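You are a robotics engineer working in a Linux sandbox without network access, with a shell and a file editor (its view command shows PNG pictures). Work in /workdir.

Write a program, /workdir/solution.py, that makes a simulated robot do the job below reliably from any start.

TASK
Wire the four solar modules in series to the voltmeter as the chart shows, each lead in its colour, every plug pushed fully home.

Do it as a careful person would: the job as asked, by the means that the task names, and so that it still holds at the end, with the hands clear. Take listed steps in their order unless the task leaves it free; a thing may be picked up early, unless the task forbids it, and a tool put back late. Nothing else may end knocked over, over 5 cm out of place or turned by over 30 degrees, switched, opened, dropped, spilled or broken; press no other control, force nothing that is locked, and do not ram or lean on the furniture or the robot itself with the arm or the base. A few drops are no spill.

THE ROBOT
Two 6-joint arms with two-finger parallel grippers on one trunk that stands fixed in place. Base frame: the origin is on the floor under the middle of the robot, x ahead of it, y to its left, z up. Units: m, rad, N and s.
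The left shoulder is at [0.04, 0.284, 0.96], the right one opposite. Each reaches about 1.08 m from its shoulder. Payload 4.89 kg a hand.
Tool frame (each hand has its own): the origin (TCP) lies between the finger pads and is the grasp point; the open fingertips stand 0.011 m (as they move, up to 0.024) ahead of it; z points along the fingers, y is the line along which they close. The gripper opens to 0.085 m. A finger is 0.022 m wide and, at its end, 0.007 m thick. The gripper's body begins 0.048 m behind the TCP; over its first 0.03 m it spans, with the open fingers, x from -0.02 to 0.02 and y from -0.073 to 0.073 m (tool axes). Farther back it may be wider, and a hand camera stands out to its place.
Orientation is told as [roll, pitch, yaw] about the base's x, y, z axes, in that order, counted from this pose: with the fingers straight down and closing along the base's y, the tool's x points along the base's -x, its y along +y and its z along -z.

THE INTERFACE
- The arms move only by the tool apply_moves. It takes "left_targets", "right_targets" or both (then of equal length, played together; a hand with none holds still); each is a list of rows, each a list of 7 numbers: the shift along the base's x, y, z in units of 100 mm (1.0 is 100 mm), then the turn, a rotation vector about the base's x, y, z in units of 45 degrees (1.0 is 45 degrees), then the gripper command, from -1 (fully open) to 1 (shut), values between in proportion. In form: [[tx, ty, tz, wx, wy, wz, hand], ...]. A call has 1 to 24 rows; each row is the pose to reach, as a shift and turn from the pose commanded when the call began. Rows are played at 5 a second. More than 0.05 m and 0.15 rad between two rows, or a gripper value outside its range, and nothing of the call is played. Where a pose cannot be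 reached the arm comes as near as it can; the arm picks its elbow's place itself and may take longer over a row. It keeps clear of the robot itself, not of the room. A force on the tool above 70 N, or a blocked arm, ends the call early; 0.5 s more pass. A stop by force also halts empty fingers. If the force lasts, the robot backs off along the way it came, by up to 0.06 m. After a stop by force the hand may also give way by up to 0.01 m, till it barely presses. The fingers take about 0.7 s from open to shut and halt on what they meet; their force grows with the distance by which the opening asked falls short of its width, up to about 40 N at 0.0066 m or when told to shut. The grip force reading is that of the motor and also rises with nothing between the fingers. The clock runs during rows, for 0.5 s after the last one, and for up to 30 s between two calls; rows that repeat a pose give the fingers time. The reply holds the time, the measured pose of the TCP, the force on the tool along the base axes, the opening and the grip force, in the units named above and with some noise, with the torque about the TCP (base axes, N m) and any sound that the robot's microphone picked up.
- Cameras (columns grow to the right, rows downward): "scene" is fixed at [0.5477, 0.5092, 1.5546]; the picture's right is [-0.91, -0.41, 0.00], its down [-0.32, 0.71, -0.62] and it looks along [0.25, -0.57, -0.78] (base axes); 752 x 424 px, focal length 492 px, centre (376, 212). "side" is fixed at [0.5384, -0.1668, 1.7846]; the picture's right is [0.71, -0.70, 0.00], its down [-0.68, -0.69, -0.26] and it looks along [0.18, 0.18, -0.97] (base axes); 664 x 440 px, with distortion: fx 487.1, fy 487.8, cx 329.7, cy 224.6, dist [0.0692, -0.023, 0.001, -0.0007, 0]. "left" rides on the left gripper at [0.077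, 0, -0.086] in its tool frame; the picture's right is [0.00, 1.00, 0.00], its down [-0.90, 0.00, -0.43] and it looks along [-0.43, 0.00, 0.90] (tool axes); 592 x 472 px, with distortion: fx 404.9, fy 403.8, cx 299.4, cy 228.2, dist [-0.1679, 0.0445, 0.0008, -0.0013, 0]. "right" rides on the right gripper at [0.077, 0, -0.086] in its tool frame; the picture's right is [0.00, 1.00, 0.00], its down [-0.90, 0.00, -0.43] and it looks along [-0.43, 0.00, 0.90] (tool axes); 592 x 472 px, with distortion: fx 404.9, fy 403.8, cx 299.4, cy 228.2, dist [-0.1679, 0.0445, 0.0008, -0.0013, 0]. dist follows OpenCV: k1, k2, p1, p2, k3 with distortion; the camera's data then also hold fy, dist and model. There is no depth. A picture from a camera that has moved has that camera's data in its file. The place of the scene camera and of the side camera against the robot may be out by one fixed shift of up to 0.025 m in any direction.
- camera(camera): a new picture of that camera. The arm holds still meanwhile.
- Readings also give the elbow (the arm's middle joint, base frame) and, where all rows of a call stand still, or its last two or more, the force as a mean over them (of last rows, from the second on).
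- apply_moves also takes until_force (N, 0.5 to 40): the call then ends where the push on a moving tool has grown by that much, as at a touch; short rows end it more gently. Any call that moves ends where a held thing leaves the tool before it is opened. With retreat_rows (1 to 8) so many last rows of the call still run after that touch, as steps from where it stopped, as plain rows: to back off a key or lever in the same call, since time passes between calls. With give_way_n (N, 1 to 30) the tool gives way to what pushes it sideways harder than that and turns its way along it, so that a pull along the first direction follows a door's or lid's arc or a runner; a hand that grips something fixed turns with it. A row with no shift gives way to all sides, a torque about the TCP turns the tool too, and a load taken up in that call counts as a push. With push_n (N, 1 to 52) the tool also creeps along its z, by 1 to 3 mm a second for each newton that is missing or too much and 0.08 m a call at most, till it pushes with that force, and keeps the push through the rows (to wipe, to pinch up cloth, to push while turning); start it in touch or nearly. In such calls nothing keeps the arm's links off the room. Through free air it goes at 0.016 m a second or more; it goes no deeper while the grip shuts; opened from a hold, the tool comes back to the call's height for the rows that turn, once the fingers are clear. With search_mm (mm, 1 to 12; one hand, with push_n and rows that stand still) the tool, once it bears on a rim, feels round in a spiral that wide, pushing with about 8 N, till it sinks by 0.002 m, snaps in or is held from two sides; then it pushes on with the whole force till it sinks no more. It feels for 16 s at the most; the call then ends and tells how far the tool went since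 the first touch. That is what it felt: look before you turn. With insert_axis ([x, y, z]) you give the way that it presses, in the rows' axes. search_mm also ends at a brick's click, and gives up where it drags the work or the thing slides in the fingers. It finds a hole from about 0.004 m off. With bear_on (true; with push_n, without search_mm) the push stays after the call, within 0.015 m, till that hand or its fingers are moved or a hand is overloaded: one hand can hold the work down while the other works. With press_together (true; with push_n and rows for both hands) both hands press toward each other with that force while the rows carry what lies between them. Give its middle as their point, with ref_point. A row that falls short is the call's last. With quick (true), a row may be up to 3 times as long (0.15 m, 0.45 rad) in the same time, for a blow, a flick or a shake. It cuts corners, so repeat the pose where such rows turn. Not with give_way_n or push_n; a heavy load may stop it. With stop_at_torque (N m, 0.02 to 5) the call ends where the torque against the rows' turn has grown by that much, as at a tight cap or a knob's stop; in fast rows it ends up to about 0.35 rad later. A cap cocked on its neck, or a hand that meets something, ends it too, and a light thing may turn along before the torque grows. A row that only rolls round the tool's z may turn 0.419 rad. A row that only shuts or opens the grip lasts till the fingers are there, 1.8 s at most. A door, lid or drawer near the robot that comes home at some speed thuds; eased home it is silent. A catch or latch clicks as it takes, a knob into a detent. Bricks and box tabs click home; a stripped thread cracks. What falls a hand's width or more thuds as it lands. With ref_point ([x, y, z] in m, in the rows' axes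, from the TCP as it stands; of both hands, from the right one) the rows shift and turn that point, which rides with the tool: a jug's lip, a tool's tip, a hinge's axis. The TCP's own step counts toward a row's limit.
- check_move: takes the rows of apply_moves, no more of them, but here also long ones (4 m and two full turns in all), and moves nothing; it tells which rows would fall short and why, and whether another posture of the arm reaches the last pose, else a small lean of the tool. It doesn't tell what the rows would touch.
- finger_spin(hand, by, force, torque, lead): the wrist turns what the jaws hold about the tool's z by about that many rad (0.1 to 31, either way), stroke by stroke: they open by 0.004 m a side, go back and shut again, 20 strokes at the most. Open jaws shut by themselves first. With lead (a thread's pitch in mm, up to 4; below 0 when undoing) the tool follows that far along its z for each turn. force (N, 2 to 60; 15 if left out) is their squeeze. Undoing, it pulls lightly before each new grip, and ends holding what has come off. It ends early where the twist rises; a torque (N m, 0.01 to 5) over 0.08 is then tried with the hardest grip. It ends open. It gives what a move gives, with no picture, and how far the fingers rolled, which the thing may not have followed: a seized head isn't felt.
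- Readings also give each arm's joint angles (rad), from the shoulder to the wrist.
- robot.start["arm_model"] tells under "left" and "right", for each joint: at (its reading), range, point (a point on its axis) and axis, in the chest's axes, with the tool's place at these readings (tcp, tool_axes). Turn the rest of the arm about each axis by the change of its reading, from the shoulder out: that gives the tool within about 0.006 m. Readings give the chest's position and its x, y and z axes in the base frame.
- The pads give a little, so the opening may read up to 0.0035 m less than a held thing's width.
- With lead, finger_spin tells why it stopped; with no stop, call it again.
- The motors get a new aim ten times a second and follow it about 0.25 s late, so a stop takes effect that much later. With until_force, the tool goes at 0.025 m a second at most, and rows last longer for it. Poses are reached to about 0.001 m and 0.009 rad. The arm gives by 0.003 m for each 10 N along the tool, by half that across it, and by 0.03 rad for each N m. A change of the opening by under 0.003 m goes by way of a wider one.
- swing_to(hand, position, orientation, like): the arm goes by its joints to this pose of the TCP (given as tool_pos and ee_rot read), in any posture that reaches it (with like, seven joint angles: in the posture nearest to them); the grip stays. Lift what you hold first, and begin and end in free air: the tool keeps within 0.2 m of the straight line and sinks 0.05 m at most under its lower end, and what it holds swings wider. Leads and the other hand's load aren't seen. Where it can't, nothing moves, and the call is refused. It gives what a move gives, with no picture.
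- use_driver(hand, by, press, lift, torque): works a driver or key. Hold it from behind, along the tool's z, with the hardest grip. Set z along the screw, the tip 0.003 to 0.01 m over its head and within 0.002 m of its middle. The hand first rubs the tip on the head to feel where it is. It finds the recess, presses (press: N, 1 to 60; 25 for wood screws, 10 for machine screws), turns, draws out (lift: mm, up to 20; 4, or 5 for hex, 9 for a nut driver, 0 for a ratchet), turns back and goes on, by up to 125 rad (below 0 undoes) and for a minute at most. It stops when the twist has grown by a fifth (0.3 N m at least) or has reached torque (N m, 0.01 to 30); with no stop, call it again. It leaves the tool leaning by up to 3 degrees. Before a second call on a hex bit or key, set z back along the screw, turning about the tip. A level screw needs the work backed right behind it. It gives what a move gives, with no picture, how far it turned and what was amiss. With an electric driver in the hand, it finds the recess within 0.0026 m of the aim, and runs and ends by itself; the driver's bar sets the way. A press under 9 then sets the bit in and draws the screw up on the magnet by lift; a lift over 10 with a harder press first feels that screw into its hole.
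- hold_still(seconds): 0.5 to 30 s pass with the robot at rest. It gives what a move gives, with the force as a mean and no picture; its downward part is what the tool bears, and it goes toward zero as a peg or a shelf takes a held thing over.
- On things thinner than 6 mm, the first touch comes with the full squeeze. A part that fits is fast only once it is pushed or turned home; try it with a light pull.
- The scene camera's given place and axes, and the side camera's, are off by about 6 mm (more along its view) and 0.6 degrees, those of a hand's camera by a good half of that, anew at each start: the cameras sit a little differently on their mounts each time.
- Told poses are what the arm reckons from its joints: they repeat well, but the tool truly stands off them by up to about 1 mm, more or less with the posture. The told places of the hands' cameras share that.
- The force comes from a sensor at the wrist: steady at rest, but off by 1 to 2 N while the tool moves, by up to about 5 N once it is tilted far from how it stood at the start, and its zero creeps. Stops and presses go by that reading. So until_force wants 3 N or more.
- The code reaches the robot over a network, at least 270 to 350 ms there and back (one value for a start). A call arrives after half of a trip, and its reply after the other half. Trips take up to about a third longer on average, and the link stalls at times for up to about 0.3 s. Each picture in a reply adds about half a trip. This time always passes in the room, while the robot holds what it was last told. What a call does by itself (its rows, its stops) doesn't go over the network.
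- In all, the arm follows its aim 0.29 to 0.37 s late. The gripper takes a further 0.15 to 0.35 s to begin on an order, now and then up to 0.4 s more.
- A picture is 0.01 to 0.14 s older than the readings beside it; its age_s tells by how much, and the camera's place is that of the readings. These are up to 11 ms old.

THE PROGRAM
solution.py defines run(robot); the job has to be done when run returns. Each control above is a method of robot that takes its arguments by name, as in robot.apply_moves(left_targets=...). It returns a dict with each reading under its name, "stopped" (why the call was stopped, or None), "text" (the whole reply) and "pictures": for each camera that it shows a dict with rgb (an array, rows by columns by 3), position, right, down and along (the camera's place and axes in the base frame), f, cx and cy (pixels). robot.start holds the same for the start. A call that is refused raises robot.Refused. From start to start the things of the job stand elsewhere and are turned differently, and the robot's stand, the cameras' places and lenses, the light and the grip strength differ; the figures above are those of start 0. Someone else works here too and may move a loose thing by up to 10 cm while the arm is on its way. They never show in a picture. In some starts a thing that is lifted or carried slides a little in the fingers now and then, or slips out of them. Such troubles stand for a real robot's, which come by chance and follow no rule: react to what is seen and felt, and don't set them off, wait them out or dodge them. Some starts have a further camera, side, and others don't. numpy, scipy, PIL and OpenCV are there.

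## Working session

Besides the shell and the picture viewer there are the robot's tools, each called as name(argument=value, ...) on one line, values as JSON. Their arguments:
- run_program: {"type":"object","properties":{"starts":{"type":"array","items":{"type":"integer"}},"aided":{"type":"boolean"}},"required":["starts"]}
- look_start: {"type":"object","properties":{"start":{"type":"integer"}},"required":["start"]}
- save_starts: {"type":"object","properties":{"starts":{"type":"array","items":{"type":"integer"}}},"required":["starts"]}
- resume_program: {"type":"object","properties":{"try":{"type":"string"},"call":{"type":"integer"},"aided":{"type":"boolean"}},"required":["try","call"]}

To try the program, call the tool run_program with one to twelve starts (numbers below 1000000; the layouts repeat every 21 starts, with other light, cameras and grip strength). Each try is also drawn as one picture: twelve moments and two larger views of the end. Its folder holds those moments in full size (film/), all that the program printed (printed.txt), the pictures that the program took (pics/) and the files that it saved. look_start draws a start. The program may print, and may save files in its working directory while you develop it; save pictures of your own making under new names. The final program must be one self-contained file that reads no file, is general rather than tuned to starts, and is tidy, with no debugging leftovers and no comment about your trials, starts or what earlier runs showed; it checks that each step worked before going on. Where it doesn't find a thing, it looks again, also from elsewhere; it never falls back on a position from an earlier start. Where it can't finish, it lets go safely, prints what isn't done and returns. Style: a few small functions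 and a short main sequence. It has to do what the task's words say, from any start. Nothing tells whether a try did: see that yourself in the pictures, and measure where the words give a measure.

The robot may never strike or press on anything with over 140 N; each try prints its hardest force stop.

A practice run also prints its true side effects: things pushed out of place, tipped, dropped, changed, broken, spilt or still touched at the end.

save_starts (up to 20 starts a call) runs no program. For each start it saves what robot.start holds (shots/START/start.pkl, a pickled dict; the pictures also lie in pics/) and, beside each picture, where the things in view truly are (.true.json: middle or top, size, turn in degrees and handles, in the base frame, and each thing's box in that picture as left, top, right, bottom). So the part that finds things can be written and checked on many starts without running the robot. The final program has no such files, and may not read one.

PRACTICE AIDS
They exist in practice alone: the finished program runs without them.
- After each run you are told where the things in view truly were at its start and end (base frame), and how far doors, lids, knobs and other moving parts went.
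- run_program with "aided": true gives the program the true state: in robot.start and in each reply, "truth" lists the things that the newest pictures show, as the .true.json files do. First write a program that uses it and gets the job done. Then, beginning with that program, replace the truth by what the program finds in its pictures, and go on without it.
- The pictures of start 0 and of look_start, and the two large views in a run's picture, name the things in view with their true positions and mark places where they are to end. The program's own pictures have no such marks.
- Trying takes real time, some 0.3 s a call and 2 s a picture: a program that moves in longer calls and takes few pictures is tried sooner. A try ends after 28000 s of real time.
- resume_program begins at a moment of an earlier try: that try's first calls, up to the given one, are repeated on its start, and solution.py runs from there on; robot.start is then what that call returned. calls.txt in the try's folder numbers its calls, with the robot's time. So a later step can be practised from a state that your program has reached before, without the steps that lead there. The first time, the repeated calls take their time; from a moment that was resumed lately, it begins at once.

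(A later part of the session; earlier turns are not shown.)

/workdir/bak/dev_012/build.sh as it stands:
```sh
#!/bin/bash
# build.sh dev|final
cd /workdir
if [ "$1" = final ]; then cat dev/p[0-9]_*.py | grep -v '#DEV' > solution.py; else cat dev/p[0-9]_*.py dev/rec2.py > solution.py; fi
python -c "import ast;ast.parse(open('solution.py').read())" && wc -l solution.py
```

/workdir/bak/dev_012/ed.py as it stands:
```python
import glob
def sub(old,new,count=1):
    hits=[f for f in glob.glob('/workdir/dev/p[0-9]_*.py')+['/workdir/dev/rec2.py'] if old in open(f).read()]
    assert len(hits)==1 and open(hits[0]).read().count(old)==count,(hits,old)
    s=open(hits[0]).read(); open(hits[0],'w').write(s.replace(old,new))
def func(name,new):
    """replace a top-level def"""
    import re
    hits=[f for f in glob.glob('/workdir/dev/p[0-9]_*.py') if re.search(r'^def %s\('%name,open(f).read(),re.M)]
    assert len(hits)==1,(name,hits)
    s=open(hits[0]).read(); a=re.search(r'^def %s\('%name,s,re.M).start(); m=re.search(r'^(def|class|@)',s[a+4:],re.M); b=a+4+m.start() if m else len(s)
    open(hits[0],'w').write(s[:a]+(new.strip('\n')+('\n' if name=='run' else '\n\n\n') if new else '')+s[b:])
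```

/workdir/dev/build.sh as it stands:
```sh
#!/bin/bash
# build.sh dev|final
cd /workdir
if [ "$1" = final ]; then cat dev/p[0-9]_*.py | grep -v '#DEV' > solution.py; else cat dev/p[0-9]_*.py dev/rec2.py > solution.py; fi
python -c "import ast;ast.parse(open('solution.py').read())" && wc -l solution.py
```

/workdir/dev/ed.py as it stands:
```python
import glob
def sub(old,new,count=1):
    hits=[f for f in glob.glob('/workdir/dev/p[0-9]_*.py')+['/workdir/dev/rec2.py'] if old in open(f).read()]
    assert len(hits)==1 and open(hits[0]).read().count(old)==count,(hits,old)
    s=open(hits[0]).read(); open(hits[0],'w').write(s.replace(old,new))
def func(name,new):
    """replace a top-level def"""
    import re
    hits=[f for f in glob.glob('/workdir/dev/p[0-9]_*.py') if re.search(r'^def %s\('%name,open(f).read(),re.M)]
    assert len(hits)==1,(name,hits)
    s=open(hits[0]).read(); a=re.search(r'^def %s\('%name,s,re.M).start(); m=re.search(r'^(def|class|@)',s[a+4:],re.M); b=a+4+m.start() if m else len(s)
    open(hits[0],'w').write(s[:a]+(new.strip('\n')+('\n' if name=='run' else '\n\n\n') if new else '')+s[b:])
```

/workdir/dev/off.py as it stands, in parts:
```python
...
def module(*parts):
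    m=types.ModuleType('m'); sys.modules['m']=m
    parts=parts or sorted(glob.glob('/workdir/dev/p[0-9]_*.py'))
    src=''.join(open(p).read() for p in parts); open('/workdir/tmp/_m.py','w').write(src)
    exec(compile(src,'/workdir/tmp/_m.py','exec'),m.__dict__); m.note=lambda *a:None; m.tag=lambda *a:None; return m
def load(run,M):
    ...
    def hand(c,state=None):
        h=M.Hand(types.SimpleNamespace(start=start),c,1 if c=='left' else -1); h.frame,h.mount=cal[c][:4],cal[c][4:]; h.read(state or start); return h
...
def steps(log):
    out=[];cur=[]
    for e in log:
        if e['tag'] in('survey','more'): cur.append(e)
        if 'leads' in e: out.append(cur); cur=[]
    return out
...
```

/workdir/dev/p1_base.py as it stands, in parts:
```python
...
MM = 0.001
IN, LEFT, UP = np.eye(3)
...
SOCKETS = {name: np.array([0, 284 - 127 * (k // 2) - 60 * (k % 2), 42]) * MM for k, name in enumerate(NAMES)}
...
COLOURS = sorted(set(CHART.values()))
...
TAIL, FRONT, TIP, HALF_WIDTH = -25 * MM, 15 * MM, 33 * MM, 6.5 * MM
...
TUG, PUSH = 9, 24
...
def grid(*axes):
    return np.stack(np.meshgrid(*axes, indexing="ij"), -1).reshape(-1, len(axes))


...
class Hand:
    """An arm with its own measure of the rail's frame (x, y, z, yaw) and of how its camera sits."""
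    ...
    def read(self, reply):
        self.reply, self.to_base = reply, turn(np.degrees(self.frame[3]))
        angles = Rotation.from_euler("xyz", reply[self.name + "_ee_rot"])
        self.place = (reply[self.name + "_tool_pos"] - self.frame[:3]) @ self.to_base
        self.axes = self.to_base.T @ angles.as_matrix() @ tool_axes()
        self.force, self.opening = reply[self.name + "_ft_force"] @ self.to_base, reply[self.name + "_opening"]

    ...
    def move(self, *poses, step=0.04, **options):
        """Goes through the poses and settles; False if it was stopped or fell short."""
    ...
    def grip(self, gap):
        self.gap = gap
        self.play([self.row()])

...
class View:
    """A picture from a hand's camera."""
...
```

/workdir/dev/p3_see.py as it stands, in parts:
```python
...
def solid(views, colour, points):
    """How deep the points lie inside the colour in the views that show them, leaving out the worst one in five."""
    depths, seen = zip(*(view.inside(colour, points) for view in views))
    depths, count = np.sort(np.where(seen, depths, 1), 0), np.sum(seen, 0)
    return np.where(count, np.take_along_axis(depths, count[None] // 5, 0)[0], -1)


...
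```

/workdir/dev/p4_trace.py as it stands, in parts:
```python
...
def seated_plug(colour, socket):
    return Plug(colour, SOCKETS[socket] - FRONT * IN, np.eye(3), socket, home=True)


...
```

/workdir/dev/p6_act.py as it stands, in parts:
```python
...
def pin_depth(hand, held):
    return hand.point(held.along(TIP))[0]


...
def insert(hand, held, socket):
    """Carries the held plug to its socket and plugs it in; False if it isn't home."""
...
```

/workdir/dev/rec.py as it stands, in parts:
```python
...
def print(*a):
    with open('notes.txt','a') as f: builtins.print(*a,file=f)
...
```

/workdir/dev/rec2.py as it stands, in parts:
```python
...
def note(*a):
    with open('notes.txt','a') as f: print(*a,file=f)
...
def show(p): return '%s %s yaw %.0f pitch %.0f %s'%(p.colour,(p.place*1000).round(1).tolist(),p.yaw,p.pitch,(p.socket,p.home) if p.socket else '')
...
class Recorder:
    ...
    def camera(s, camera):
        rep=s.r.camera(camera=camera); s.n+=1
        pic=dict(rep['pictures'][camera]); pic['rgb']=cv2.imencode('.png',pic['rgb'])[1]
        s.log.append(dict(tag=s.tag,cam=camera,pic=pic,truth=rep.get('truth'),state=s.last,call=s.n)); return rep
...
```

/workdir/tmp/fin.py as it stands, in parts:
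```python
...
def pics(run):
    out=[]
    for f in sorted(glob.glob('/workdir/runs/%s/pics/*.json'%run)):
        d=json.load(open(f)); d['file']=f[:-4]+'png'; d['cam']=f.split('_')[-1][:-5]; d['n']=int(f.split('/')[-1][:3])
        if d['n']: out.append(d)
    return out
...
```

View /workdir/tmp/m.png

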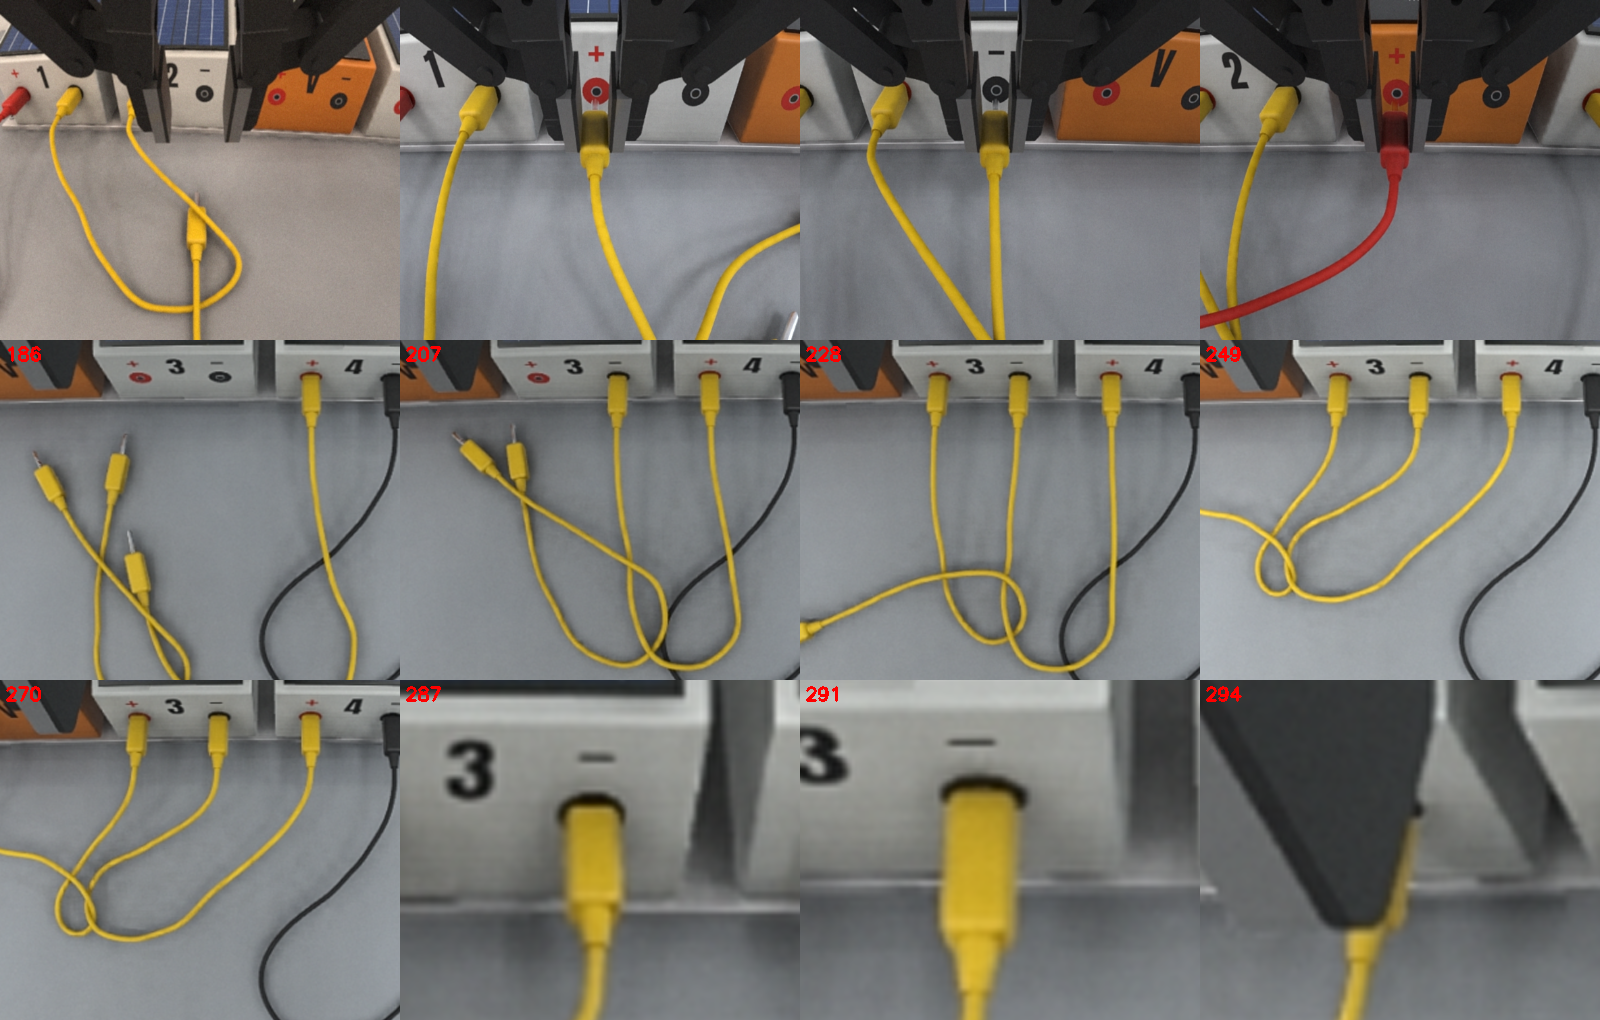

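```bash
cd /workdir && cat > solution.py <<'E'
import numpy as np, cv2
def run(robot):
    ims=[]
    def shot(t):
        im=robot.camera(camera='left')['pictures']['left']['rgb'][::-1,::-1,::-1].copy()
        im=cv2.resize(im,(400,320)); cv2.putText(im,t,(5,310),0,0.6,(0,0,255),2); ims.append(im)
    shot('grip %.4f'%robot.start['left_opening'])
    for k in range(7):
        r=robot.apply_moves(left_targets=[[-0.05*i,0,0,0,0,0,1] for i in (1,2,3,3,3)])
        shot('%d %s'%(15*(k+1),np.round(r['left_ft_force'],1)))
    cv2.imwrite('seq.png',np.vstack([np.hstack(ims[:4]),np.hstack(ims[4:])]))
E
python - <<'E'
import pickle,glob,collections
c=collections.Counter()
for f in glob.glob('/workdir/runs/0*/log.pkl'):
    if int(f.split('/')[3][:3])<8: continue
    log=pickle.load(open(f,'rb')); s=set()
    for e in log[-4:]:
        for t in e['truth'] or []:
            if t['name'].endswith('plug') and t['centre'][0]>0.87 and t['centre'][2]>0.775: s.add(tuple(t['centre']))
    c.update(p[0] for p in s)
print(c)
E
```

```text
Counter({0.886: 263})
```

resume_program(try="014_start4214", call=181)

```text
start 4214: the program ran to its end; ended at 558 s after 15 calls; force stops 0; side effects: sd plug1a is still touched; picture: runs/015_start4214/film.png
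truly, at the start (base frame, m): red lead middle [0.652, 0.332, 0.743]; red plug middle [0.775, 0.364, 0.746], turned -94.0 degrees; red plug middle [0.77, 0.284, 0.746], turned -94.0 degrees; yellow lead middle [0.622, 0.041, 0.744]; yellow plug middle [0.745, 0.081, 0.746], turned -91.0 degrees; yellow plug middle [0.742, 0.003, 0.747], turned -88.0 degrees; yellow lead middle [0.698, 0.098, 0.743]; yellow plug middle [0.815, 0.16, 0.746], turned -80.0 degrees; yellow plug middle [0.819, 0.081, 0.746], turned -78.0 degrees; yellow lead middle [0.716, 0.009, 0.744]; yellow plug middle [0.839, -0.017, 0.746], turned -117.0 degrees; yellow plug middle [0.803, -0.086, 0.746], turned -121.0 degrees; black lead middle [0.675, -0.348, 0.743]; black plug middle [0.774, -0.268, 0.746], turned -69.0 degrees; black plug middle [0.802, -0.342, 0.746], turned -69.0 degrees
truly, at the end (base frame, m): red lead middle [0.735, 0.297, 0.752]; red plug middle [0.793, 0.382, 0.746], turned -72.0 degrees; red plug middle [0.886, 0.303, 0.782], turned -90.0 degrees; yellow lead middle [0.604, 0.026, 0.741]; yellow plug middle [0.682, 0.118, 0.747], turned -89.0 degrees; yellow plug middle [0.749, -0.056, 0.746], turned -113.0 degrees; yellow lead middle [0.773, 0.179, 0.76]; yellow plug middle [0.886, 0.244, 0.782], turned -90.0 degrees; yellow plug middle [0.886, 0.177, 0.782], turned -90.0 degrees; yellow lead middle [0.77, -0.151, 0.762]; yellow plug middle [0.886, -0.137, 0.782], turned -90.0 degrees; yellow plug middle [0.886, -0.204, 0.782], turned -90.0 degrees; black lead middle [0.749, -0.268, 0.752]; black plug middle [0.886, -0.264, 0.782], turned -90.0 degrees; black plug middle [0.826, -0.364, 0.746], turned -118.0 degrees
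```

```bash
cd /workdir && cp bak/solution_013.py solution.py && cp $(ls -d runs/015* | tail -1)/seq.png tmp/m.png
```

```text
(no output)
```

View /workdir/tmp/m.png

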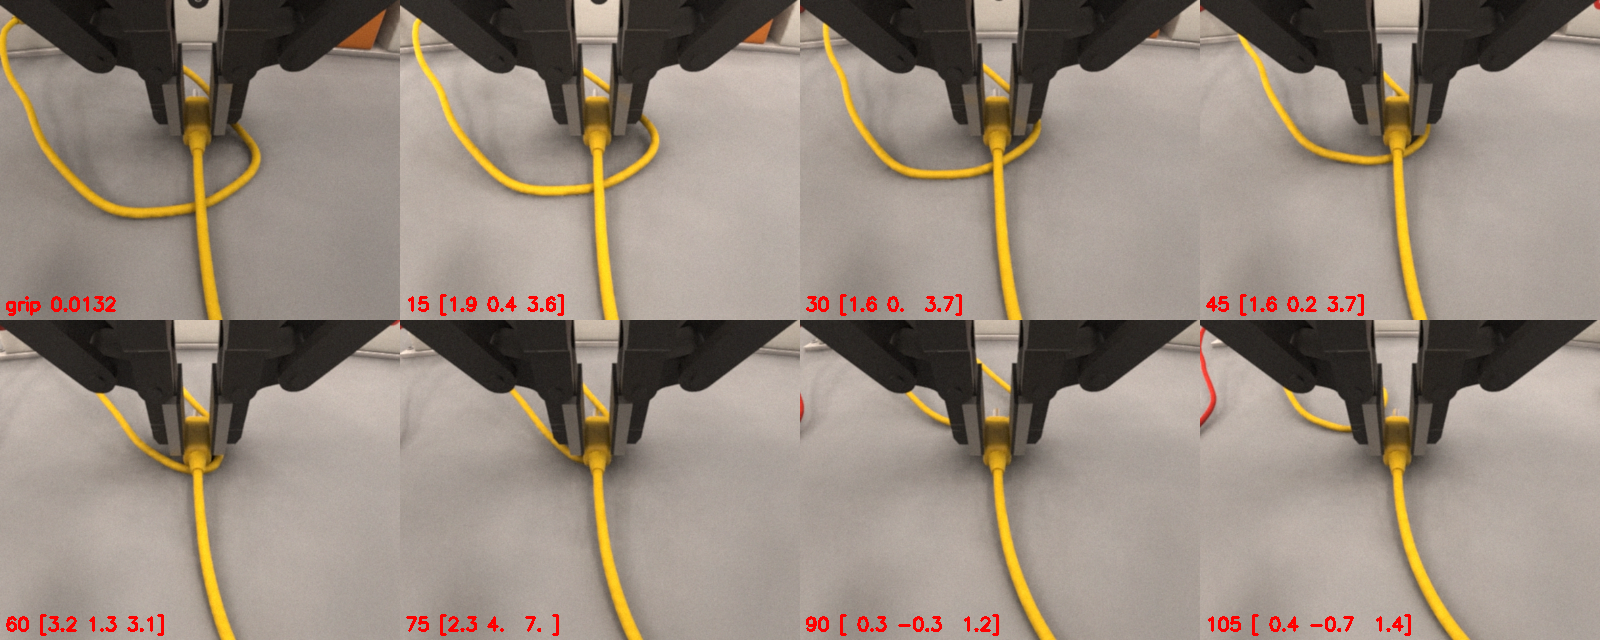

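```bash
cd /workdir && sed -n 158,182p runs/014_start5254/calls.txt | tr '\n' ';'; echo; grep -h "push" runs/012*/notes.txt | sed 's/.*push \[ *\([0-9.]*\) .*/\1/' | sort -n | awk '{a[NR]=$1}END{print NR,a[1],a[2],a[3],a[5],a[10],a[int(NR/2)],a[NR-10],a[NR-5],a[NR-2],a[NR-1],a[NR]}'; grep -A8 "STEP 7" runs/012_start2104/notes.txt | cut -c1-200; grep -h "push" runs/012_start2108/notes.txt
```

```text
158 420.4 s camera;159 445.6 s apply_moves;160 445.9 s camera;161 451.9 s apply_moves;162 453.6 s apply_moves;163 457.6 s apply_moves;164 464.1 s apply_moves;165 467.9 s apply_moves;166 472.4 s apply_moves;167 474.7 s apply_moves;168 477.1 s apply_moves;169 479.8 s apply_moves;170 480.1 s camera;171 480.6 s camera;172 483.1 s apply_moves;173 483.5 s camera;174 483.9 s camera;175 486.4 s apply_moves;176 486.7 s camera;177 487.2 s camera;178 506.2 s apply_moves;179 506.5 s camera;180 512.9 s apply_moves;181 514.6 s apply_moves;182 518.5 s apply_moves;
100 14. 14.9 15.9 16.6 17.1 17.7 18.8 18.9 19.3 20.3 22.5
STEP 7 call 163 real 840 yellow [-141.5, -96.5, 6.5] yaw 11 pitch -5  -> 3-  
  way in 25 right  3.0
  hover yellow [-142.2, -97.5, 6.5] yaw 14 pitch 0  0.0
  grip 0.0132 [-0.1 -0.6  0. ] [ 1.3  0.8 -0.6]
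  aim 0.0132 [ 0.7  0.4 -1.3] 
  push [22.5  0. ] [-20.7  -2.4   2.2] True
  pairing [41.6 71.9]
STEP 8 call 183 real 956 yellow [-57.2, -72.8, 6.3] yaw 10 pitch 0  -> 3+  
  way in 25 right  1.8
  push [18.  0.] [-2.5 -1.9  0.6] True
  push [18.7  0. ] [-0.9  0.7 -0.3] True
  push [17.8  0. ] [-4.9 -0.9  0.7] True
  push [17.7  0. ] [-3.9 -1.6  0.5] True
  push [17.3  0. ] [-0.2  0.3  0. ] True
  push [18.  0.] [-0.9 -0.2  2. ] True
  push [17.4  0. ] [-1.2 -0.5  2. ] True
  push [17.4  0. ] [-1.6  0.4  0.5] True
  push [17.7  0. ] [-1.2  0.5  1.6] True
  push [17.3  0. ] [-0.7 -0.1  0.3] True
```

```bash
cd /workdir && cat > tmp/fix.py <<'E'
import sys; sys.path.insert(0,'dev')
from ed import sub, func
sub('''def find_seated(views, colour, socket, before):
''','''def wire_pinched(views, socket):
    """Whether a wire runs out to both sides from between the socket and its plug."""
    beside = grid([-6, -4, -2], [13], range(-8, 8, 2)) * MM
    sides = SOCKETS[socket] + [beside, beside * [1, -1, 1]]
    return any(solid(views, colour, sides).max(1).min() > 0 for colour in COLOURS)


def find_seated(views, colour, socket, before):
''')
sub('''    if before and before.home and out < before.leeway:
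''','''    if before and before.home and out < before.leeway and not wire_pinched(views, socket):
''')
sub('''    """A plug is home once it has snapped in, and for as long as it seems no farther out than its leeway."""
''','''    """A plug is home once it has snapped in, while it pinches no wire and seems no farther out than its leeway."""
''')
sub('''def lift(hand, grip, held, things):
''','''def unplug(hand):
    """Draws the held plug out of its socket, and so far back that a wire caught on its pin slides off."""
    hand.move((hand.place - 0.03 * IN, hand.axes), step=0.005)
    raised = hand.place - 0.03 * IN + 0.026 * UP
    hand.move((raised, hand.axes), (raised - 0.15 * IN, hand.axes), until_force=TUG / 2)


def lift(hand, grip, held, things):
''')
sub('''    if plug.socket or grip.landing < 0 or over_pin.all(1).any():
''','''    if plug.socket:
        unplug(hand)
    elif grip.landing < 0 or over_pin.all(1).any():
''')
sub('''        if hand.heard.rfind("snap") > hand.heard.rfind("pop"):
            return True
    out = hand.place - (pin_depth(hand, held) + 22 * MM) * IN
    hand.move((out, hand.axes), (hand.place + [-0.06, 0, 0.026], hand.axes), step=0.01)
''','''        # If the plug sits far back in the fingers, they meet the panel before it is home.
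        fingers_clear = pin_depth(hand, held) < TIP - FRONT + 3 * MM
        if fingers_clear and hand.heard.rfind("snap") > hand.heard.rfind("pop"):
            return True
    unplug(hand)
''')
sub('''_run=run
''','''_run=run
_wire_up,_find_seated,_FIRST=wire_up,find_seated,[False]
def find_seated(views,colour,socket,before):
    p=_find_seated(views,colour,socket,before)
    if _FIRST[0] and p: p=_find_seated(views,colour,socket,seated_plug(colour,socket))
    if p and not p.home: note('  NOT HOME',show(p),'pinched',wire_pinched(views,socket))
    return p
''')
sub('''    _R=Recorder(robot)
''','''    _R=Recorder(robot); _FIRST[0]=robot.start['t']>1
''')
sub('''    plug=job and job.plug
''','''    plug=job and job.plug; _FIRST[0]=False
''')
E
python tmp/fix.py && cat > solution.py <<'E'
import numpy as np
from scipy.spatial.transform import Rotation
def run(robot):
    s=robot.start; A=Rotation.from_euler('xyz',s['right_ee_rot']).as_matrix()@np.diag([-1.,1,-1])
    print('finger front corner',np.round(np.array(s['right_tool_pos'])+A@[-0.011,0,0.0237],4),'panel x 0.8968; force',s['right_ft_force'])
E
```

```text
(no output)
```

resume_program(try="014_start5254", call=166)

```text
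start 5254: the program ran to its end; ended at 472 s after 0 calls; force stops 0; side effects: sd plug3a is still touched; picture: runs/016_start5254/film.png
truly, at the start (base frame, m): red lead middle [0.599, 0.258, 0.742]; red plug middle [0.723, 0.288, 0.746], turned -95.0 degrees; red plug middle [0.716, 0.208, 0.746], turned -95.0 degrees; yellow lead middle [0.696, 0.1, 0.743]; yellow plug middle [0.822, 0.121, 0.746], turned -99.0 degrees; yellow plug middle [0.81, 0.042, 0.746], turned -99.0 degrees; yellow lead middle [0.718, -0.144, 0.743]; yellow plug middle [0.84, -0.106, 0.746], turned -92.0 degrees; yellow plug middle [0.839, -0.186, 0.746], turned -91.0 degrees; yellow lead middle [0.626, -0.149, 0.743]; yellow plug middle [0.749, -0.117, 0.747], turned -92.0 degrees; yellow plug middle [0.744, -0.194, 0.746], turned -93.0 degrees; black lead middle [0.671, -0.262, 0.743]; black plug middle [0.795, -0.294, 0.746], turned -123.0 degrees; black plug middle [0.752, -0.361, 0.746], turned -123.0 degrees
truly, at the end (base frame, m): red lead middle [0.731, 0.236, 0.752]; red plug middle [0.75, 0.353, 0.746], turned -46.0 degrees; red plug middle [0.886, 0.254, 0.782], turned -90.0 degrees; yellow lead middle [0.766, 0.164, 0.763]; yellow plug middle [0.886, 0.194, 0.782], turned -90.0 degrees; yellow plug middle [0.886, 0.127, 0.782], turned -90.0 degrees; yellow lead middle [0.757, -0.157, 0.749]; yellow plug middle [0.846, -0.104, 0.746], turned -77.0 degrees; yellow plug middle [0.849, -0.069, 0.747], turned -42.0 degrees; yellow lead middle [0.767, -0.23, 0.761]; yellow plug middle [0.885, -0.187, 0.782], turned -90.0 degrees; yellow plug middle [0.886, -0.254, 0.782], turned -90.0 degrees; black lead middle [0.735, -0.283, 0.752]; black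 plug middle [0.886, -0.314, 0.782], turned -90.0 degrees; black plug middle [0.761, -0.384, 0.746], turned -125.0 degrees; wiring chart middle [1.099, 0.065, 0.873], turned -89.0 degrees
finger front corner [ 0.8971 -0.1869  0.7863] panel x 0.8968; force [-21.8, -1.6, 4.0]
```

```bash
cd /workdir && cat runs/016*/printed.txt; dev/build.sh dev
```

```text
finger front corner [ 0.8971 -0.1869  0.7863] panel x 0.8968; force [-21.8, -1.6, 4.0]
965 solution.py
```

resume_program(try="014_start4214", call=188)

```text
start 4214: the program ran to its end; ended at 598 s after 27 calls; force stops 0; side effects: none; picture: runs/017_start4214/film.png
truly, at the start (base frame, m): red lead middle [0.652, 0.332, 0.743]; red plug middle [0.775, 0.364, 0.746], turned -94.0 degrees; red plug middle [0.77, 0.284, 0.746], turned -94.0 degrees; yellow lead middle [0.622, 0.041, 0.744]; yellow plug middle [0.745, 0.081, 0.746], turned -91.0 degrees; yellow plug middle [0.742, 0.003, 0.747], turned -88.0 degrees; yellow lead middle [0.698, 0.098, 0.743]; yellow plug middle [0.815, 0.16, 0.746], turned -80.0 degrees; yellow plug middle [0.819, 0.081, 0.746], turned -78.0 degrees; yellow lead middle [0.716, 0.009, 0.744]; yellow plug middle [0.839, -0.017, 0.746], turned -117.0 degrees; yellow plug middle [0.803, -0.086, 0.746], turned -121.0 degrees; black lead middle [0.675, -0.348, 0.743]; black plug middle [0.774, -0.268, 0.746], turned -69.0 degrees; black plug middle [0.802, -0.342, 0.746], turned -69.0 degrees
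truly, at the end (base frame, m): red lead middle [0.735, 0.297, 0.752]; red plug middle [0.886, 0.303, 0.782], turned -90.0 degrees; yellow lead middle [0.726, 0.087, 0.752]; yellow plug middle [0.884, 0.117, 0.782], turned -90.0 degrees; yellow plug middle [0.751, -0.059, 0.746], turned -140.0 degrees; yellow lead middle [0.85, 0.145, 0.769]; yellow plug middle [0.886, 0.244, 0.782], turned -90.0 degrees; yellow plug middle [0.886, 0.177, 0.782], turned -90.0 degrees; yellow lead middle [0.77, -0.151, 0.762]; yellow plug middle [0.886, -0.137, 0.782], turned -90.0 degrees; yellow plug middle [0.886, -0.204, 0.782], turned -90.0 degrees; black lead middle [0.749, -0.268, 0.752]; black plug middle [0.886, -0.264, 0.782], turned -90.0 degrees; black plug middle [0.826, -0.364, 0.746], turned -118.0 degrees; wiring chart middle [1.154, 0.014, 0.873], turned -92.0 degrees
The sockets were not found.
Not done: the yellow lead from 1- to 2+.
Not done: the yellow lead from 3- to 4+.
Not done: the yellow lead from 2- to 3+.
Not done: the red lead from 1+ to V+.
Not done: the black lead from V- to 4-.
```

```bash
cd /workdir; cat runs/017*/printed.txt; grep -v '^cal' runs/017*/notes.txt | cut -c1-190
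```

```text
The sockets were not found.
Not done: the yellow lead from 1- to 2+.
Not done: the yellow lead from 3- to 4+.
Not done: the yellow lead from 2- to 3+.
Not done: the red lead from 1+ to V+.
Not done: the black lead from V- to 4-.
```

```bash
cd /workdir && cat > tmp/mkresume.py <<'E'
"""dev build that resumes an earlier try: calibration comes from that try's first pictures"""
import sys,os; sys.path[:0]=['/workdir/dev','/workdir/tmp']
from off import *; import fin
M=module(); start=pickle.load(open('/workdir/shots/0/start.pkl','rb')); P=fin.pics(sys.argv[1])[:12]
hands=[M.Hand(types.SimpleNamespace(start=start),c,s) for c,s in(('left',1),('right',-1))]
it=iter(P)
def both(hands,*a,**k):
    out=[]
    for h in hands:
        d=next(it); assert d['cam']==h.name; d['rgb']=cv2.imread(d['file'])[...,::-1]; d['position']=np.array(d['position']); out.append(M.View(h,d))
    return out
M.look_with_both=both; assert M.find_rail(hands)
cal={h.name:np.r_[h.frame,h.mount].round(5).tolist() for h in hands}; print(cal)
os.system('/workdir/dev/build.sh dev')
open('/workdir/solution.py','a').write('''
def find_rail(hands):
    for h in hands:
        x=np.array(%r[h.name]); h.frame,h.mount=x[:4],x[4:]; h.read(h.reply); note("cal",h.name,(x*1000).tolist())
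    return True
'''%cal)
E
export OMP_NUM_THREADS=1 OPENBLAS_NUM_THREADS=1; python tmp/mkresume.py 014_start4214
```

```text
965 solution.py
{'left': [0.89593, 0.02045, 0.74097, 0.00066, 0.00084, -0.0019, -0.00086, -0.0095, -0.00397, 0.00906], 'right': [0.89723, 0.0196, 0.74022, -0.00026, 0.00404, -0.00049, 0.00264, -0.00676, -0.00672, -0.00121]}
```

resume_program(try="014_start4214", call=188)

```text
start 4214: the program ran to its end; ended at 860 s after 90 calls; force stops 0; side effects: none; picture: runs/018_start4214/film.png
truly, at the start (base frame, m): red lead middle [0.652, 0.332, 0.743]; red plug middle [0.775, 0.364, 0.746], turned -94.0 degrees; red plug middle [0.77, 0.284, 0.746], turned -94.0 degrees; yellow lead middle [0.622, 0.041, 0.744]; yellow plug middle [0.745, 0.081, 0.746], turned -91.0 degrees; yellow plug middle [0.742, 0.003, 0.747], turned -88.0 degrees; yellow lead middle [0.698, 0.098, 0.743]; yellow plug middle [0.815, 0.16, 0.746], turned -80.0 degrees; yellow plug middle [0.819, 0.081, 0.746], turned -78.0 degrees; yellow lead middle [0.716, 0.009, 0.744]; yellow plug middle [0.839, -0.017, 0.746], turned -117.0 degrees; yellow plug middle [0.803, -0.086, 0.746], turned -121.0 degrees; black lead middle [0.675, -0.348, 0.743]; black plug middle [0.774, -0.268, 0.746], turned -69.0 degrees; black plug middle [0.802, -0.342, 0.746], turned -69.0 degrees
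truly, at the end (base frame, m): red lead middle [0.795, 0.176, 0.771]; red plug middle [0.886, 0.05, 0.782], turned -90.0 degrees; red plug middle [0.886, 0.304, 0.782], turned -90.0 degrees; yellow lead middle [0.774, 0.02, 0.761]; yellow plug middle [0.886, 0.117, 0.782], turned -90.0 degrees; yellow plug middle [0.886, -0.077, 0.782], turned -90.0 degrees; yellow lead middle [0.803, 0.153, 0.762]; yellow plug middle [0.886, 0.244, 0.782], turned -90.0 degrees; yellow plug middle [0.886, 0.176, 0.782], turned -90.0 degrees; yellow lead middle [0.773, -0.143, 0.761]; yellow plug middle [0.886, -0.137, 0.782], turned -90.0 degrees; yellow plug middle [0.886, -0.204, 0.782], turned -90.0 degrees; black lead middle [0.792, -0.141, 0.773]; black plug middle [0.886, -0.264, 0.782], turned -90.0 degrees; black plug middle [0.886, -0.01, 0.782], turned -90.0 degrees
```

```bash
cd /workdir && dev/build.sh final; cat runs/018*/printed.txt; grep -v '^cal' runs/018*/notes.txt | cut -c1-190
```

```text
884 solution.py
  NOT HOME yellow [-15.0, 97.0, 42.0] yaw 0 pitch 0 ('2-', False) pinched True
  pairing [62.3 82.6]
STEP 0 call 9 real 39 yellow [-15.0, 97.0, 42.0] yaw 0 pitch 0 ('2-', False) -> 2-  
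  way in 0 left  0.0
  grip 0.0132 [ 0.   0.1 -0.3] [-1.8  1.6  0.6]
   [call 13 t=609.6] ['heard: pop']
  aim 0.0128 [ 0.4 -0.4  0.2] 
  push [20.3  0. ] [-1.9  1.8 -0.3] True
  pairing [31.9 98.8]
STEP 1 call 30 real 144 yellow [-150.1, -71.2, 7.1] yaw -50 pitch 1  -> 3+  
  way in 0 right  0.0
  hover yellow [-150.8, -71.4, 6.5] yaw -50 pitch -0  0.0
  grip 0.0132 [-0.2 -0.2 -0.8] [ 0.3  1.1 -0.7]
  aim 0.0128 [ 0.2  0.9 -1.2] 
  push [17.7  0. ] [-1.6  2.8 -2. ] True
  pairing [31.1 97.9]
STEP 2 call 50 real 225 red [-108.5, 360.7, 7.3] yaw 20 pitch -4  -> V+  
  way in 0 left  0.0
  hover red [-108.5, 360.9, 6.5] yaw 18 pitch -0  0.0
  grip 0.0128 [-0.1 -0.1 -0.5] [ 0.4 -0.7  0.3]
  aim 0.0128 [-0.3 -0.3  0. ] 
  push [17.3  0. ] [-2.2 -0.3  2.2] True
  pairing [29.8 98.2]
STEP 3 call 70 real 307 black [-72.9, -381.5, 2.9] yaw -28 pitch -5  -> V-  
  way in 0 right  0.0
  hover black [-74.5, -381.8, 6.5] yaw -28 pitch -0  0.0
  grip 0.0128 [-0.4 -0.6  0.2] [ 0.4  1.  -1.2]
  aim 0.0128 [-0.4  0.9 -2. ] 
  push [17.4  0. ] [-1.6 -0.7 -2.2] True
  pairing [30.4 98.4]
STEP 4 call 90 real 387 None -> None  
```

```bash
cd /workdir && cat > tmp/t_pinch.py <<'E'
import sys; sys.path.insert(0,'/workdir/dev')
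from off import *
M=module(); MM=0.001
def margin(views,s):
    b=M.grid([-6,-4,-2],[13],range(-8,8,2))*MM; sides=M.SOCKETS[s]+[b,b*[1,-1,1]]
    return max((round(float(M.solid(views,c,sides).max(1).min())/MM,1),c,s) for c in M.COLOURS)
for run in sorted(sum((glob.glob('/workdir/runs/'+p) for p in sys.argv[1:]),[])):
    log,origin,view=load(run,M); out=[]
    for i,es in enumerate(steps(log)):
        S=[p['socket'] for l in es[-1]['leads'] for p in l if p['socket']]
        if S: vs=[view(e) for e in es]; out+=[margin(vs,s)+(i,) for s in S]
    print(run[-13:],len(out),sorted(out)[::-1][:3],flush=True)
E
export OMP_NUM_THREADS=1 OPENBLAS_NUM_THREADS=1; (python tmp/t_pinch.py '011*' > tmp/a.txt &  python tmp/t_pinch.py '012*' '018*' > tmp/b.txt; wait); cat tmp/a.txt tmp/b.txt; python tmp/mkresume.py 014_start5254
```

```text
011_start1046 55 [(-4.4, 'yellow', '3-', 11), (-4.4, 'yellow', '3-', 7), (-4.4, 'black', '4-', 6)]
011_start1048 58 [(-4.8, 'yellow', '3-', 11), (-4.9, 'yellow', '3-', 12), (-4.9, 'yellow', '3-', 9)]
011_start1051 55 [(-4.6, 'red', 'V+', 11), (-4.7, 'red', 'V+', 10), (-5.0, 'red', '1+', 11)]
011_start1052 70 [(-4.5, 'red', 'V+', 14), (-4.6, 'red', 'V+', 13), (-4.8, 'yellow', '3-', 13)]
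011_start1054 59 [(-4.8, 'yellow', '3-', 11), (-4.8, 'black', '4-', 11), (-4.9, 'yellow', '3-', 10)]
011_start1056 72 [(-4.5, 'red', 'V+', 14), (-4.6, 'yellow', '3-', 14), (-4.6, 'red', 'V+', 13)]
011_start1057 55 [(-4.3, 'red', 'V+', 10), (-4.6, 'red', 'V+', 9), (-4.7, 'black', '4-', 5)]
011_start1064 63 [(-4.7, 'red', 'V+', 11), (-4.9, 'yellow', '2+', 8), (-5.0, 'yellow', '3-', 8)]
011_start1066 20 [(-4.7, 'red', 'V+', 10), (-4.9, 'red', '1+', 9), (-5.0, 'red', 'V+', 9)]
011_start1068 55 [(-4.7, 'yellow', '2+', 7), (-4.8, 'yellow', '2-', 9), (-4.8, 'yellow', '2+', 5)]
012_start1066 58 [(-4.5, 'red', 'V+', 13), (-4.7, 'red', 'V+', 12), (-5.0, 'yellow', '3+', 12)]
012_start2101 55 [(-4.8, 'red', 'V+', 11), (-5.1, 'red', 'V+', 10), (-5.2, 'yellow', '3+', 11)]
012_start2102 56 [(-4.9, 'yellow', '2-', 12), (-4.9, 'red', 'V+', 11), (-5.0, 'red', 'V+', 12)]
012_start2104 59 [(-4.6, 'yellow', '2-', 11), (-4.7, 'yellow', '2-', 12), (-4.8, 'yellow', '2-', 10)]
012_start2106 59 [(-4.7, 'red', 'V+', 11), (-4.8, 'yellow', '2-', 12), (-4.8, 'red', 'V+', 12)]
012_start2108 55 [(-4.6, 'red', 'V+', 10), (-4.6, 'red', 'V+', 9), (-4.8, 'yellow', '2-', 10)]
012_start2114 63 [(-5.2, 'yellow', '2-', 12), (-5.2, 'yellow', '2-', 9), (-5.3, 'yellow', '2-', 11)]
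012_start2116 58 [(-4.5, 'red', 'V+', 12), (-4.6, 'red', 'V+', 13), (-4.9, 'yellow', '2-', 11)]
012_start2117 55 [(-4.6, 'red', 'V+', 11), (-5.0, 'yellow', '2-', 10), (-5.0, 'yellow', '2-', 9)]
012_start2119 58 [(-4.3, 'red', 'V+', 12), (-4.4, 'red', 'V+', 11), (-4.9, 'yellow', '3+', 12)]
018_start4214 41 [(1.7, 'yellow', '2-', 0), (-4.6, 'red', 'V+', 4), (-4.8, 'yellow', '2-', 4)]
965 solution.py
{'left': [0.89837, -0.02933, 0.74047, 0.00213, -0.00055, 0.00092, 0.00218, 0.00018, 0.00227, -0.00174], 'right': [0.89598, -0.02969, 0.73946, 0.00065, -0.00315, -0.00106, 0.00657, -0.00273, 0.00163, -0.00374]}
```

resume_program(try="014_start5254", call=158)

```text
start 5254: the program ran to its end; ended at 795 s after 134 calls; force stops 0; side effects: none; picture: runs/019_start5254/film.png
truly, at the start (base frame, m): red lead middle [0.599, 0.258, 0.742]; red plug middle [0.723, 0.288, 0.746], turned -95.0 degrees; red plug middle [0.716, 0.208, 0.746], turned -95.0 degrees; yellow lead middle [0.696, 0.1, 0.743]; yellow plug middle [0.822, 0.121, 0.746], turned -99.0 degrees; yellow plug middle [0.81, 0.042, 0.746], turned -99.0 degrees; yellow lead middle [0.718, -0.144, 0.743]; yellow plug middle [0.84, -0.106, 0.746], turned -92.0 degrees; yellow plug middle [0.839, -0.186, 0.746], turned -91.0 degrees; yellow lead middle [0.626, -0.149, 0.743]; yellow plug middle [0.749, -0.117, 0.747], turned -92.0 degrees; yellow plug middle [0.744, -0.194, 0.746], turned -93.0 degrees; black lead middle [0.671, -0.262, 0.743]; black plug middle [0.795, -0.294, 0.746], turned -123.0 degrees; black plug middle [0.752, -0.361, 0.746], turned -123.0 degrees
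truly, at the end (base frame, m): red lead middle [0.789, 0.121, 0.766]; red plug middle [0.886, 0.0, 0.782], turned -90.0 degrees; red plug middle [0.886, 0.254, 0.782], turned -90.0 degrees; yellow lead middle [0.784, 0.124, 0.762]; yellow plug middle [0.886, 0.194, 0.782], turned -90.0 degrees; yellow plug middle [0.886, 0.127, 0.782], turned -90.0 degrees; yellow lead middle [0.798, -0.049, 0.765]; yellow plug middle [0.886, -0.127, 0.782], turned -90.0 degrees; yellow plug middle [0.886, 0.067, 0.782], turned -90.0 degrees; yellow lead middle [0.791, -0.166, 0.765]; yellow plug middle [0.886, -0.187, 0.782], turned -90.0 degrees; yellow plug middle [0.886, -0.254, 0.782], turned -90.0 degrees; black lead middle [0.794, -0.184, 0.772]; black plug middle [0.886, -0.314, 0.782], turned -90.0 degrees; black plug middle [0.886, -0.06, 0.782], turned -90.0 degrees
```

```bash
cd /workdir && dev/build.sh final; cat runs/019*/printed.txt; grep -vE '^cal|pairing|hover|aim' runs/019*/notes.txt | cut -c1-160
```

```text
884 solution.py
STEP 0 call 9 real 294 yellow [-141.5, -96.6, 6.2] yaw 17 pitch 0  -> 3-  
  way in 25 right  3.5
  grip 0.0131 [ 0.9 -0.1  1.9] [0.9 1.  3.6]
  push [22.3  0. ] [-1.1 -1.6  3.3] True
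   [call 22 t=483.1] ["stopped in row 7 (right hand): the force on the tool changed by as much as was asked; the commanded pose now lies on the row's line, as f
  push [15.8  1. ] [-3.1 -1.   1.3] True
STEP 1 call 33 real 364 yellow [-49.6, -75.9, 6.4] yaw 17 pitch 0  -> 3+  
  way in 25 right  4.0
   [call 36 t=517.7] ["stopped in row 10 (right hand): the force on the tool changed by as much as was asked; the commanded pose now lies on the row's line, as 
  grip 0.0256 [21.1  6.3  9.6] [0.9 0.4 1.3]
STEP 2 call 54 real 408 yellow [-49.7, -76.3, 8.5] yaw 9 pitch 4  -> 3+  
  way in 30 right  2.1
  grip 0.0131 [ 0.2 -0.2  0.1] [0.4 0.4 1.2]
  push [15.9  0. ] [-3.1 -0.6  1.1] True
STEP 3 call 74 real 461 yellow [-114.8, 5.5, 7.5] yaw 88 pitch 0  -> 2-  
  way in 0 right  0.0
  grip 0.0131 [ 0.1 -0.2  0.2] [ 0.6 -0.3  1.1]
  push [19.  0.] [-2.9 -0.5  1.1] True
STEP 4 call 94 real 524 red [-149.2, 380.0, 6.6] yaw 45 pitch -6  -> V+  
  way in 0 left  0.0
  grip 0.0131 [ 0.3 -0.2  0.6] [-0.5  0.5 -1.7]
  push [17.9  0. ] [-2.1  1.8 -2.2] True
STEP 5 call 114 real 594 black [-138.3, -351.0, 3.8] yaw -35 pitch -0  -> V-  
  way in 0 right  0.0
  grip 0.0128 [-0.4  0.   0. ] [-0.8  0.2  0.6]
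  push [16.8  0. ] [-2.3  0.   0.5] True
STEP 6 call 134 real 664 None -> None  
```

```bash
cd /workdir && python - <<'E'
import glob,re,numpy as np
rows=[]
for f in sorted(glob.glob('runs/0*/notes.txt')):
    if not 8<=int(f[5:8])<=12: continue
    d=[float(m.group(1)) for m in re.finditer(r'push \[ *([0-9.]+) .*True',open(f).read())]
    if d: rows.append((round(float(np.median(d)),1),sorted(d)[-3:],f[5:-10]))
print(len(rows))
for r in sorted(rows)[::-1][:6]: print(r)
print([r for r in rows if r[1][-1]>20.5])
E
sed -n '/^def unplug/,/^def pose_for/p;/^def push_home/,/^def insert/p;/^def wire_pinched/,/^def find_leads/p' solution.py; awk 'length>120' solution.py; grep -nE 'note\(|tag\(|audit|pickle|open\(' solution.py
```

```text
47
(22.3, [22.4, 22.8, 23.4], '011_start1064')
(19.6, [20.9, 21.2, 21.5], '008_start7')
(18.7, [18.8, 19.3, 20.3], '012_start2119')
(18.6, [18.9, 18.9, 19.0], '012_start2114')
(18.1, [18.5, 18.6, 22.4], '008_start4')
(18.1, [18.3, 18.8, 22.6], '010_start23')
[(18.1, [18.5, 18.6, 22.4], '008_start4'), (19.6, [20.9, 21.2, 21.5], '008_start7'), (18.1, [18.3, 18.8, 22.6], '010_start23'), (17.6, [17.9, 18.3, 21.8], '011_start1054'), (22.3, [22.4, 22.8, 23.4], '011_start1064'), (17.5, [17.7, 18.3, 22.5], '012_start2104')]
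def wire_pinched(views, socket):
    """Whether a wire runs out to both sides from between the socket and its plug."""
    beside = grid([-6, -4, -2], [13], range(-8, 8, 2)) * MM
    sides = SOCKETS[socket] + [beside, beside * [1, -1, 1]]
    return any(solid(views, colour, sides).max(1).min() > 0 for colour in COLOURS)


def find_seated(views, colour, socket, before):
    """The plug in that socket, or None; before is the plug that was last known to be there, if any."""
    plug = seated_plug(colour, socket)
    if plug_misfit(views, colour, plug.along([-8 * MM, -4 * MM, 0]), plug.axes[None]).min() > (4.5 if before else 2.8):
        return None
    out = (plug.place - fit_plug(views, plug, doubt=(6, 1, 1, 0.1, 1, 1)).place)[0]
    if before and before.home and out < before.leeway and not wire_pinched(views, socket):
        return replace(plug, leeway=min(plug.leeway, out + 2 * MM))
    return replace(plug, place=plug.along(-out), home=False)


def find_leads(views, colour, known):
def unplug(hand):
    """Draws the held plug out of its socket, and so far back that a wire caught on its pin slides off."""
    hand.move((hand.place - 0.03 * IN, hand.axes), step=0.005)
    raised = hand.place - 0.03 * IN + 0.026 * UP
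    hand.move((raised, hand.axes), (raised - 0.15 * IN, hand.axes), until_force=TUG / 2)


def lift(hand, grip, held, things):
    """Raises the gripped plug clear of the rail, first drawing it back from a socket or from under a wire."""
    plug, axes = grip.plug, grip.axes
    over_pin = np.abs((things - plug.along(25 * MM)) @ plug.axes - 0.03 * UP) < [12 * MM, 7 * MM, 0.03]
    if plug.socket:
        unplug(hand)
    elif grip.landing < 0 or over_pin.all(1).any():
        hand.move((hand.place - 0.03 * grip.ahead, axes), step=0.005)
    elif grip.on_wire:
        hand.move((hand.place + 6 * MM * UP, axes))
    x, _, z = hand.point(held.place)
    raised = hand.place + (CARRY_HEIGHT - z) * UP
    hand.move((raised, axes), (raised - max(x + 0.06, 0) * IN, axes), until_force=TUG)


def pose_for(held, place):
def push_home(hand, held, socket):
    """Pushes the plug in until it snaps, with a new grip if it jams; if it won't go, draws it out and gives False."""
    hand.heard = ""
    enter(hand, held, socket)
    for attempt in range(4):
        if pin_depth(hand, held) < 4 * MM or not holding(hand):
            break
        if attempt:
            regrip(hand, held, socket)
        beyond = hand.place + (30 * MM - pin_depth(hand, held)) * IN
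        hand.move((beyond, hand.axes), step=0.0015, until_force=float(np.clip(PUSH + hand.force[0], 3, PUSH)))
        # If the plug sits far back in the fingers, they meet the panel before it is home.
        fingers_clear = pin_depth(hand, held) < TIP - FRONT + 3 * MM
        if fingers_clear and hand.heard.rfind("snap") > hand.heard.rfind("pop"):
            return True
    unplug(hand)
    return False


def insert(hand, held, socket):
```

```bash
cd /workdir && python - <<'E'
import sys; sys.path.insert(0,'dev')
from ed import sub
sub('''        # If the plug sits far back in the fingers, they meet the panel before it is home.
        fingers_clear = pin_depth(hand, held) < TIP - FRONT + 3 * MM
        if fingers_clear and hand.heard.rfind("snap") > hand.heard.rfind("pop"):
''','''        # A first grip may be so near the plug's front that the fingers meet the panel before it is home.
        well_gripped = attempt > 0 or pin_depth(hand, held) < TIP - FRONT + 3 * MM
        if well_gripped and hand.heard.rfind("snap") > hand.heard.rfind("pop"):
''')
E
dev/build.sh final; cp solution.py bak/solution_020.py
```

```text
884 solution.py
```

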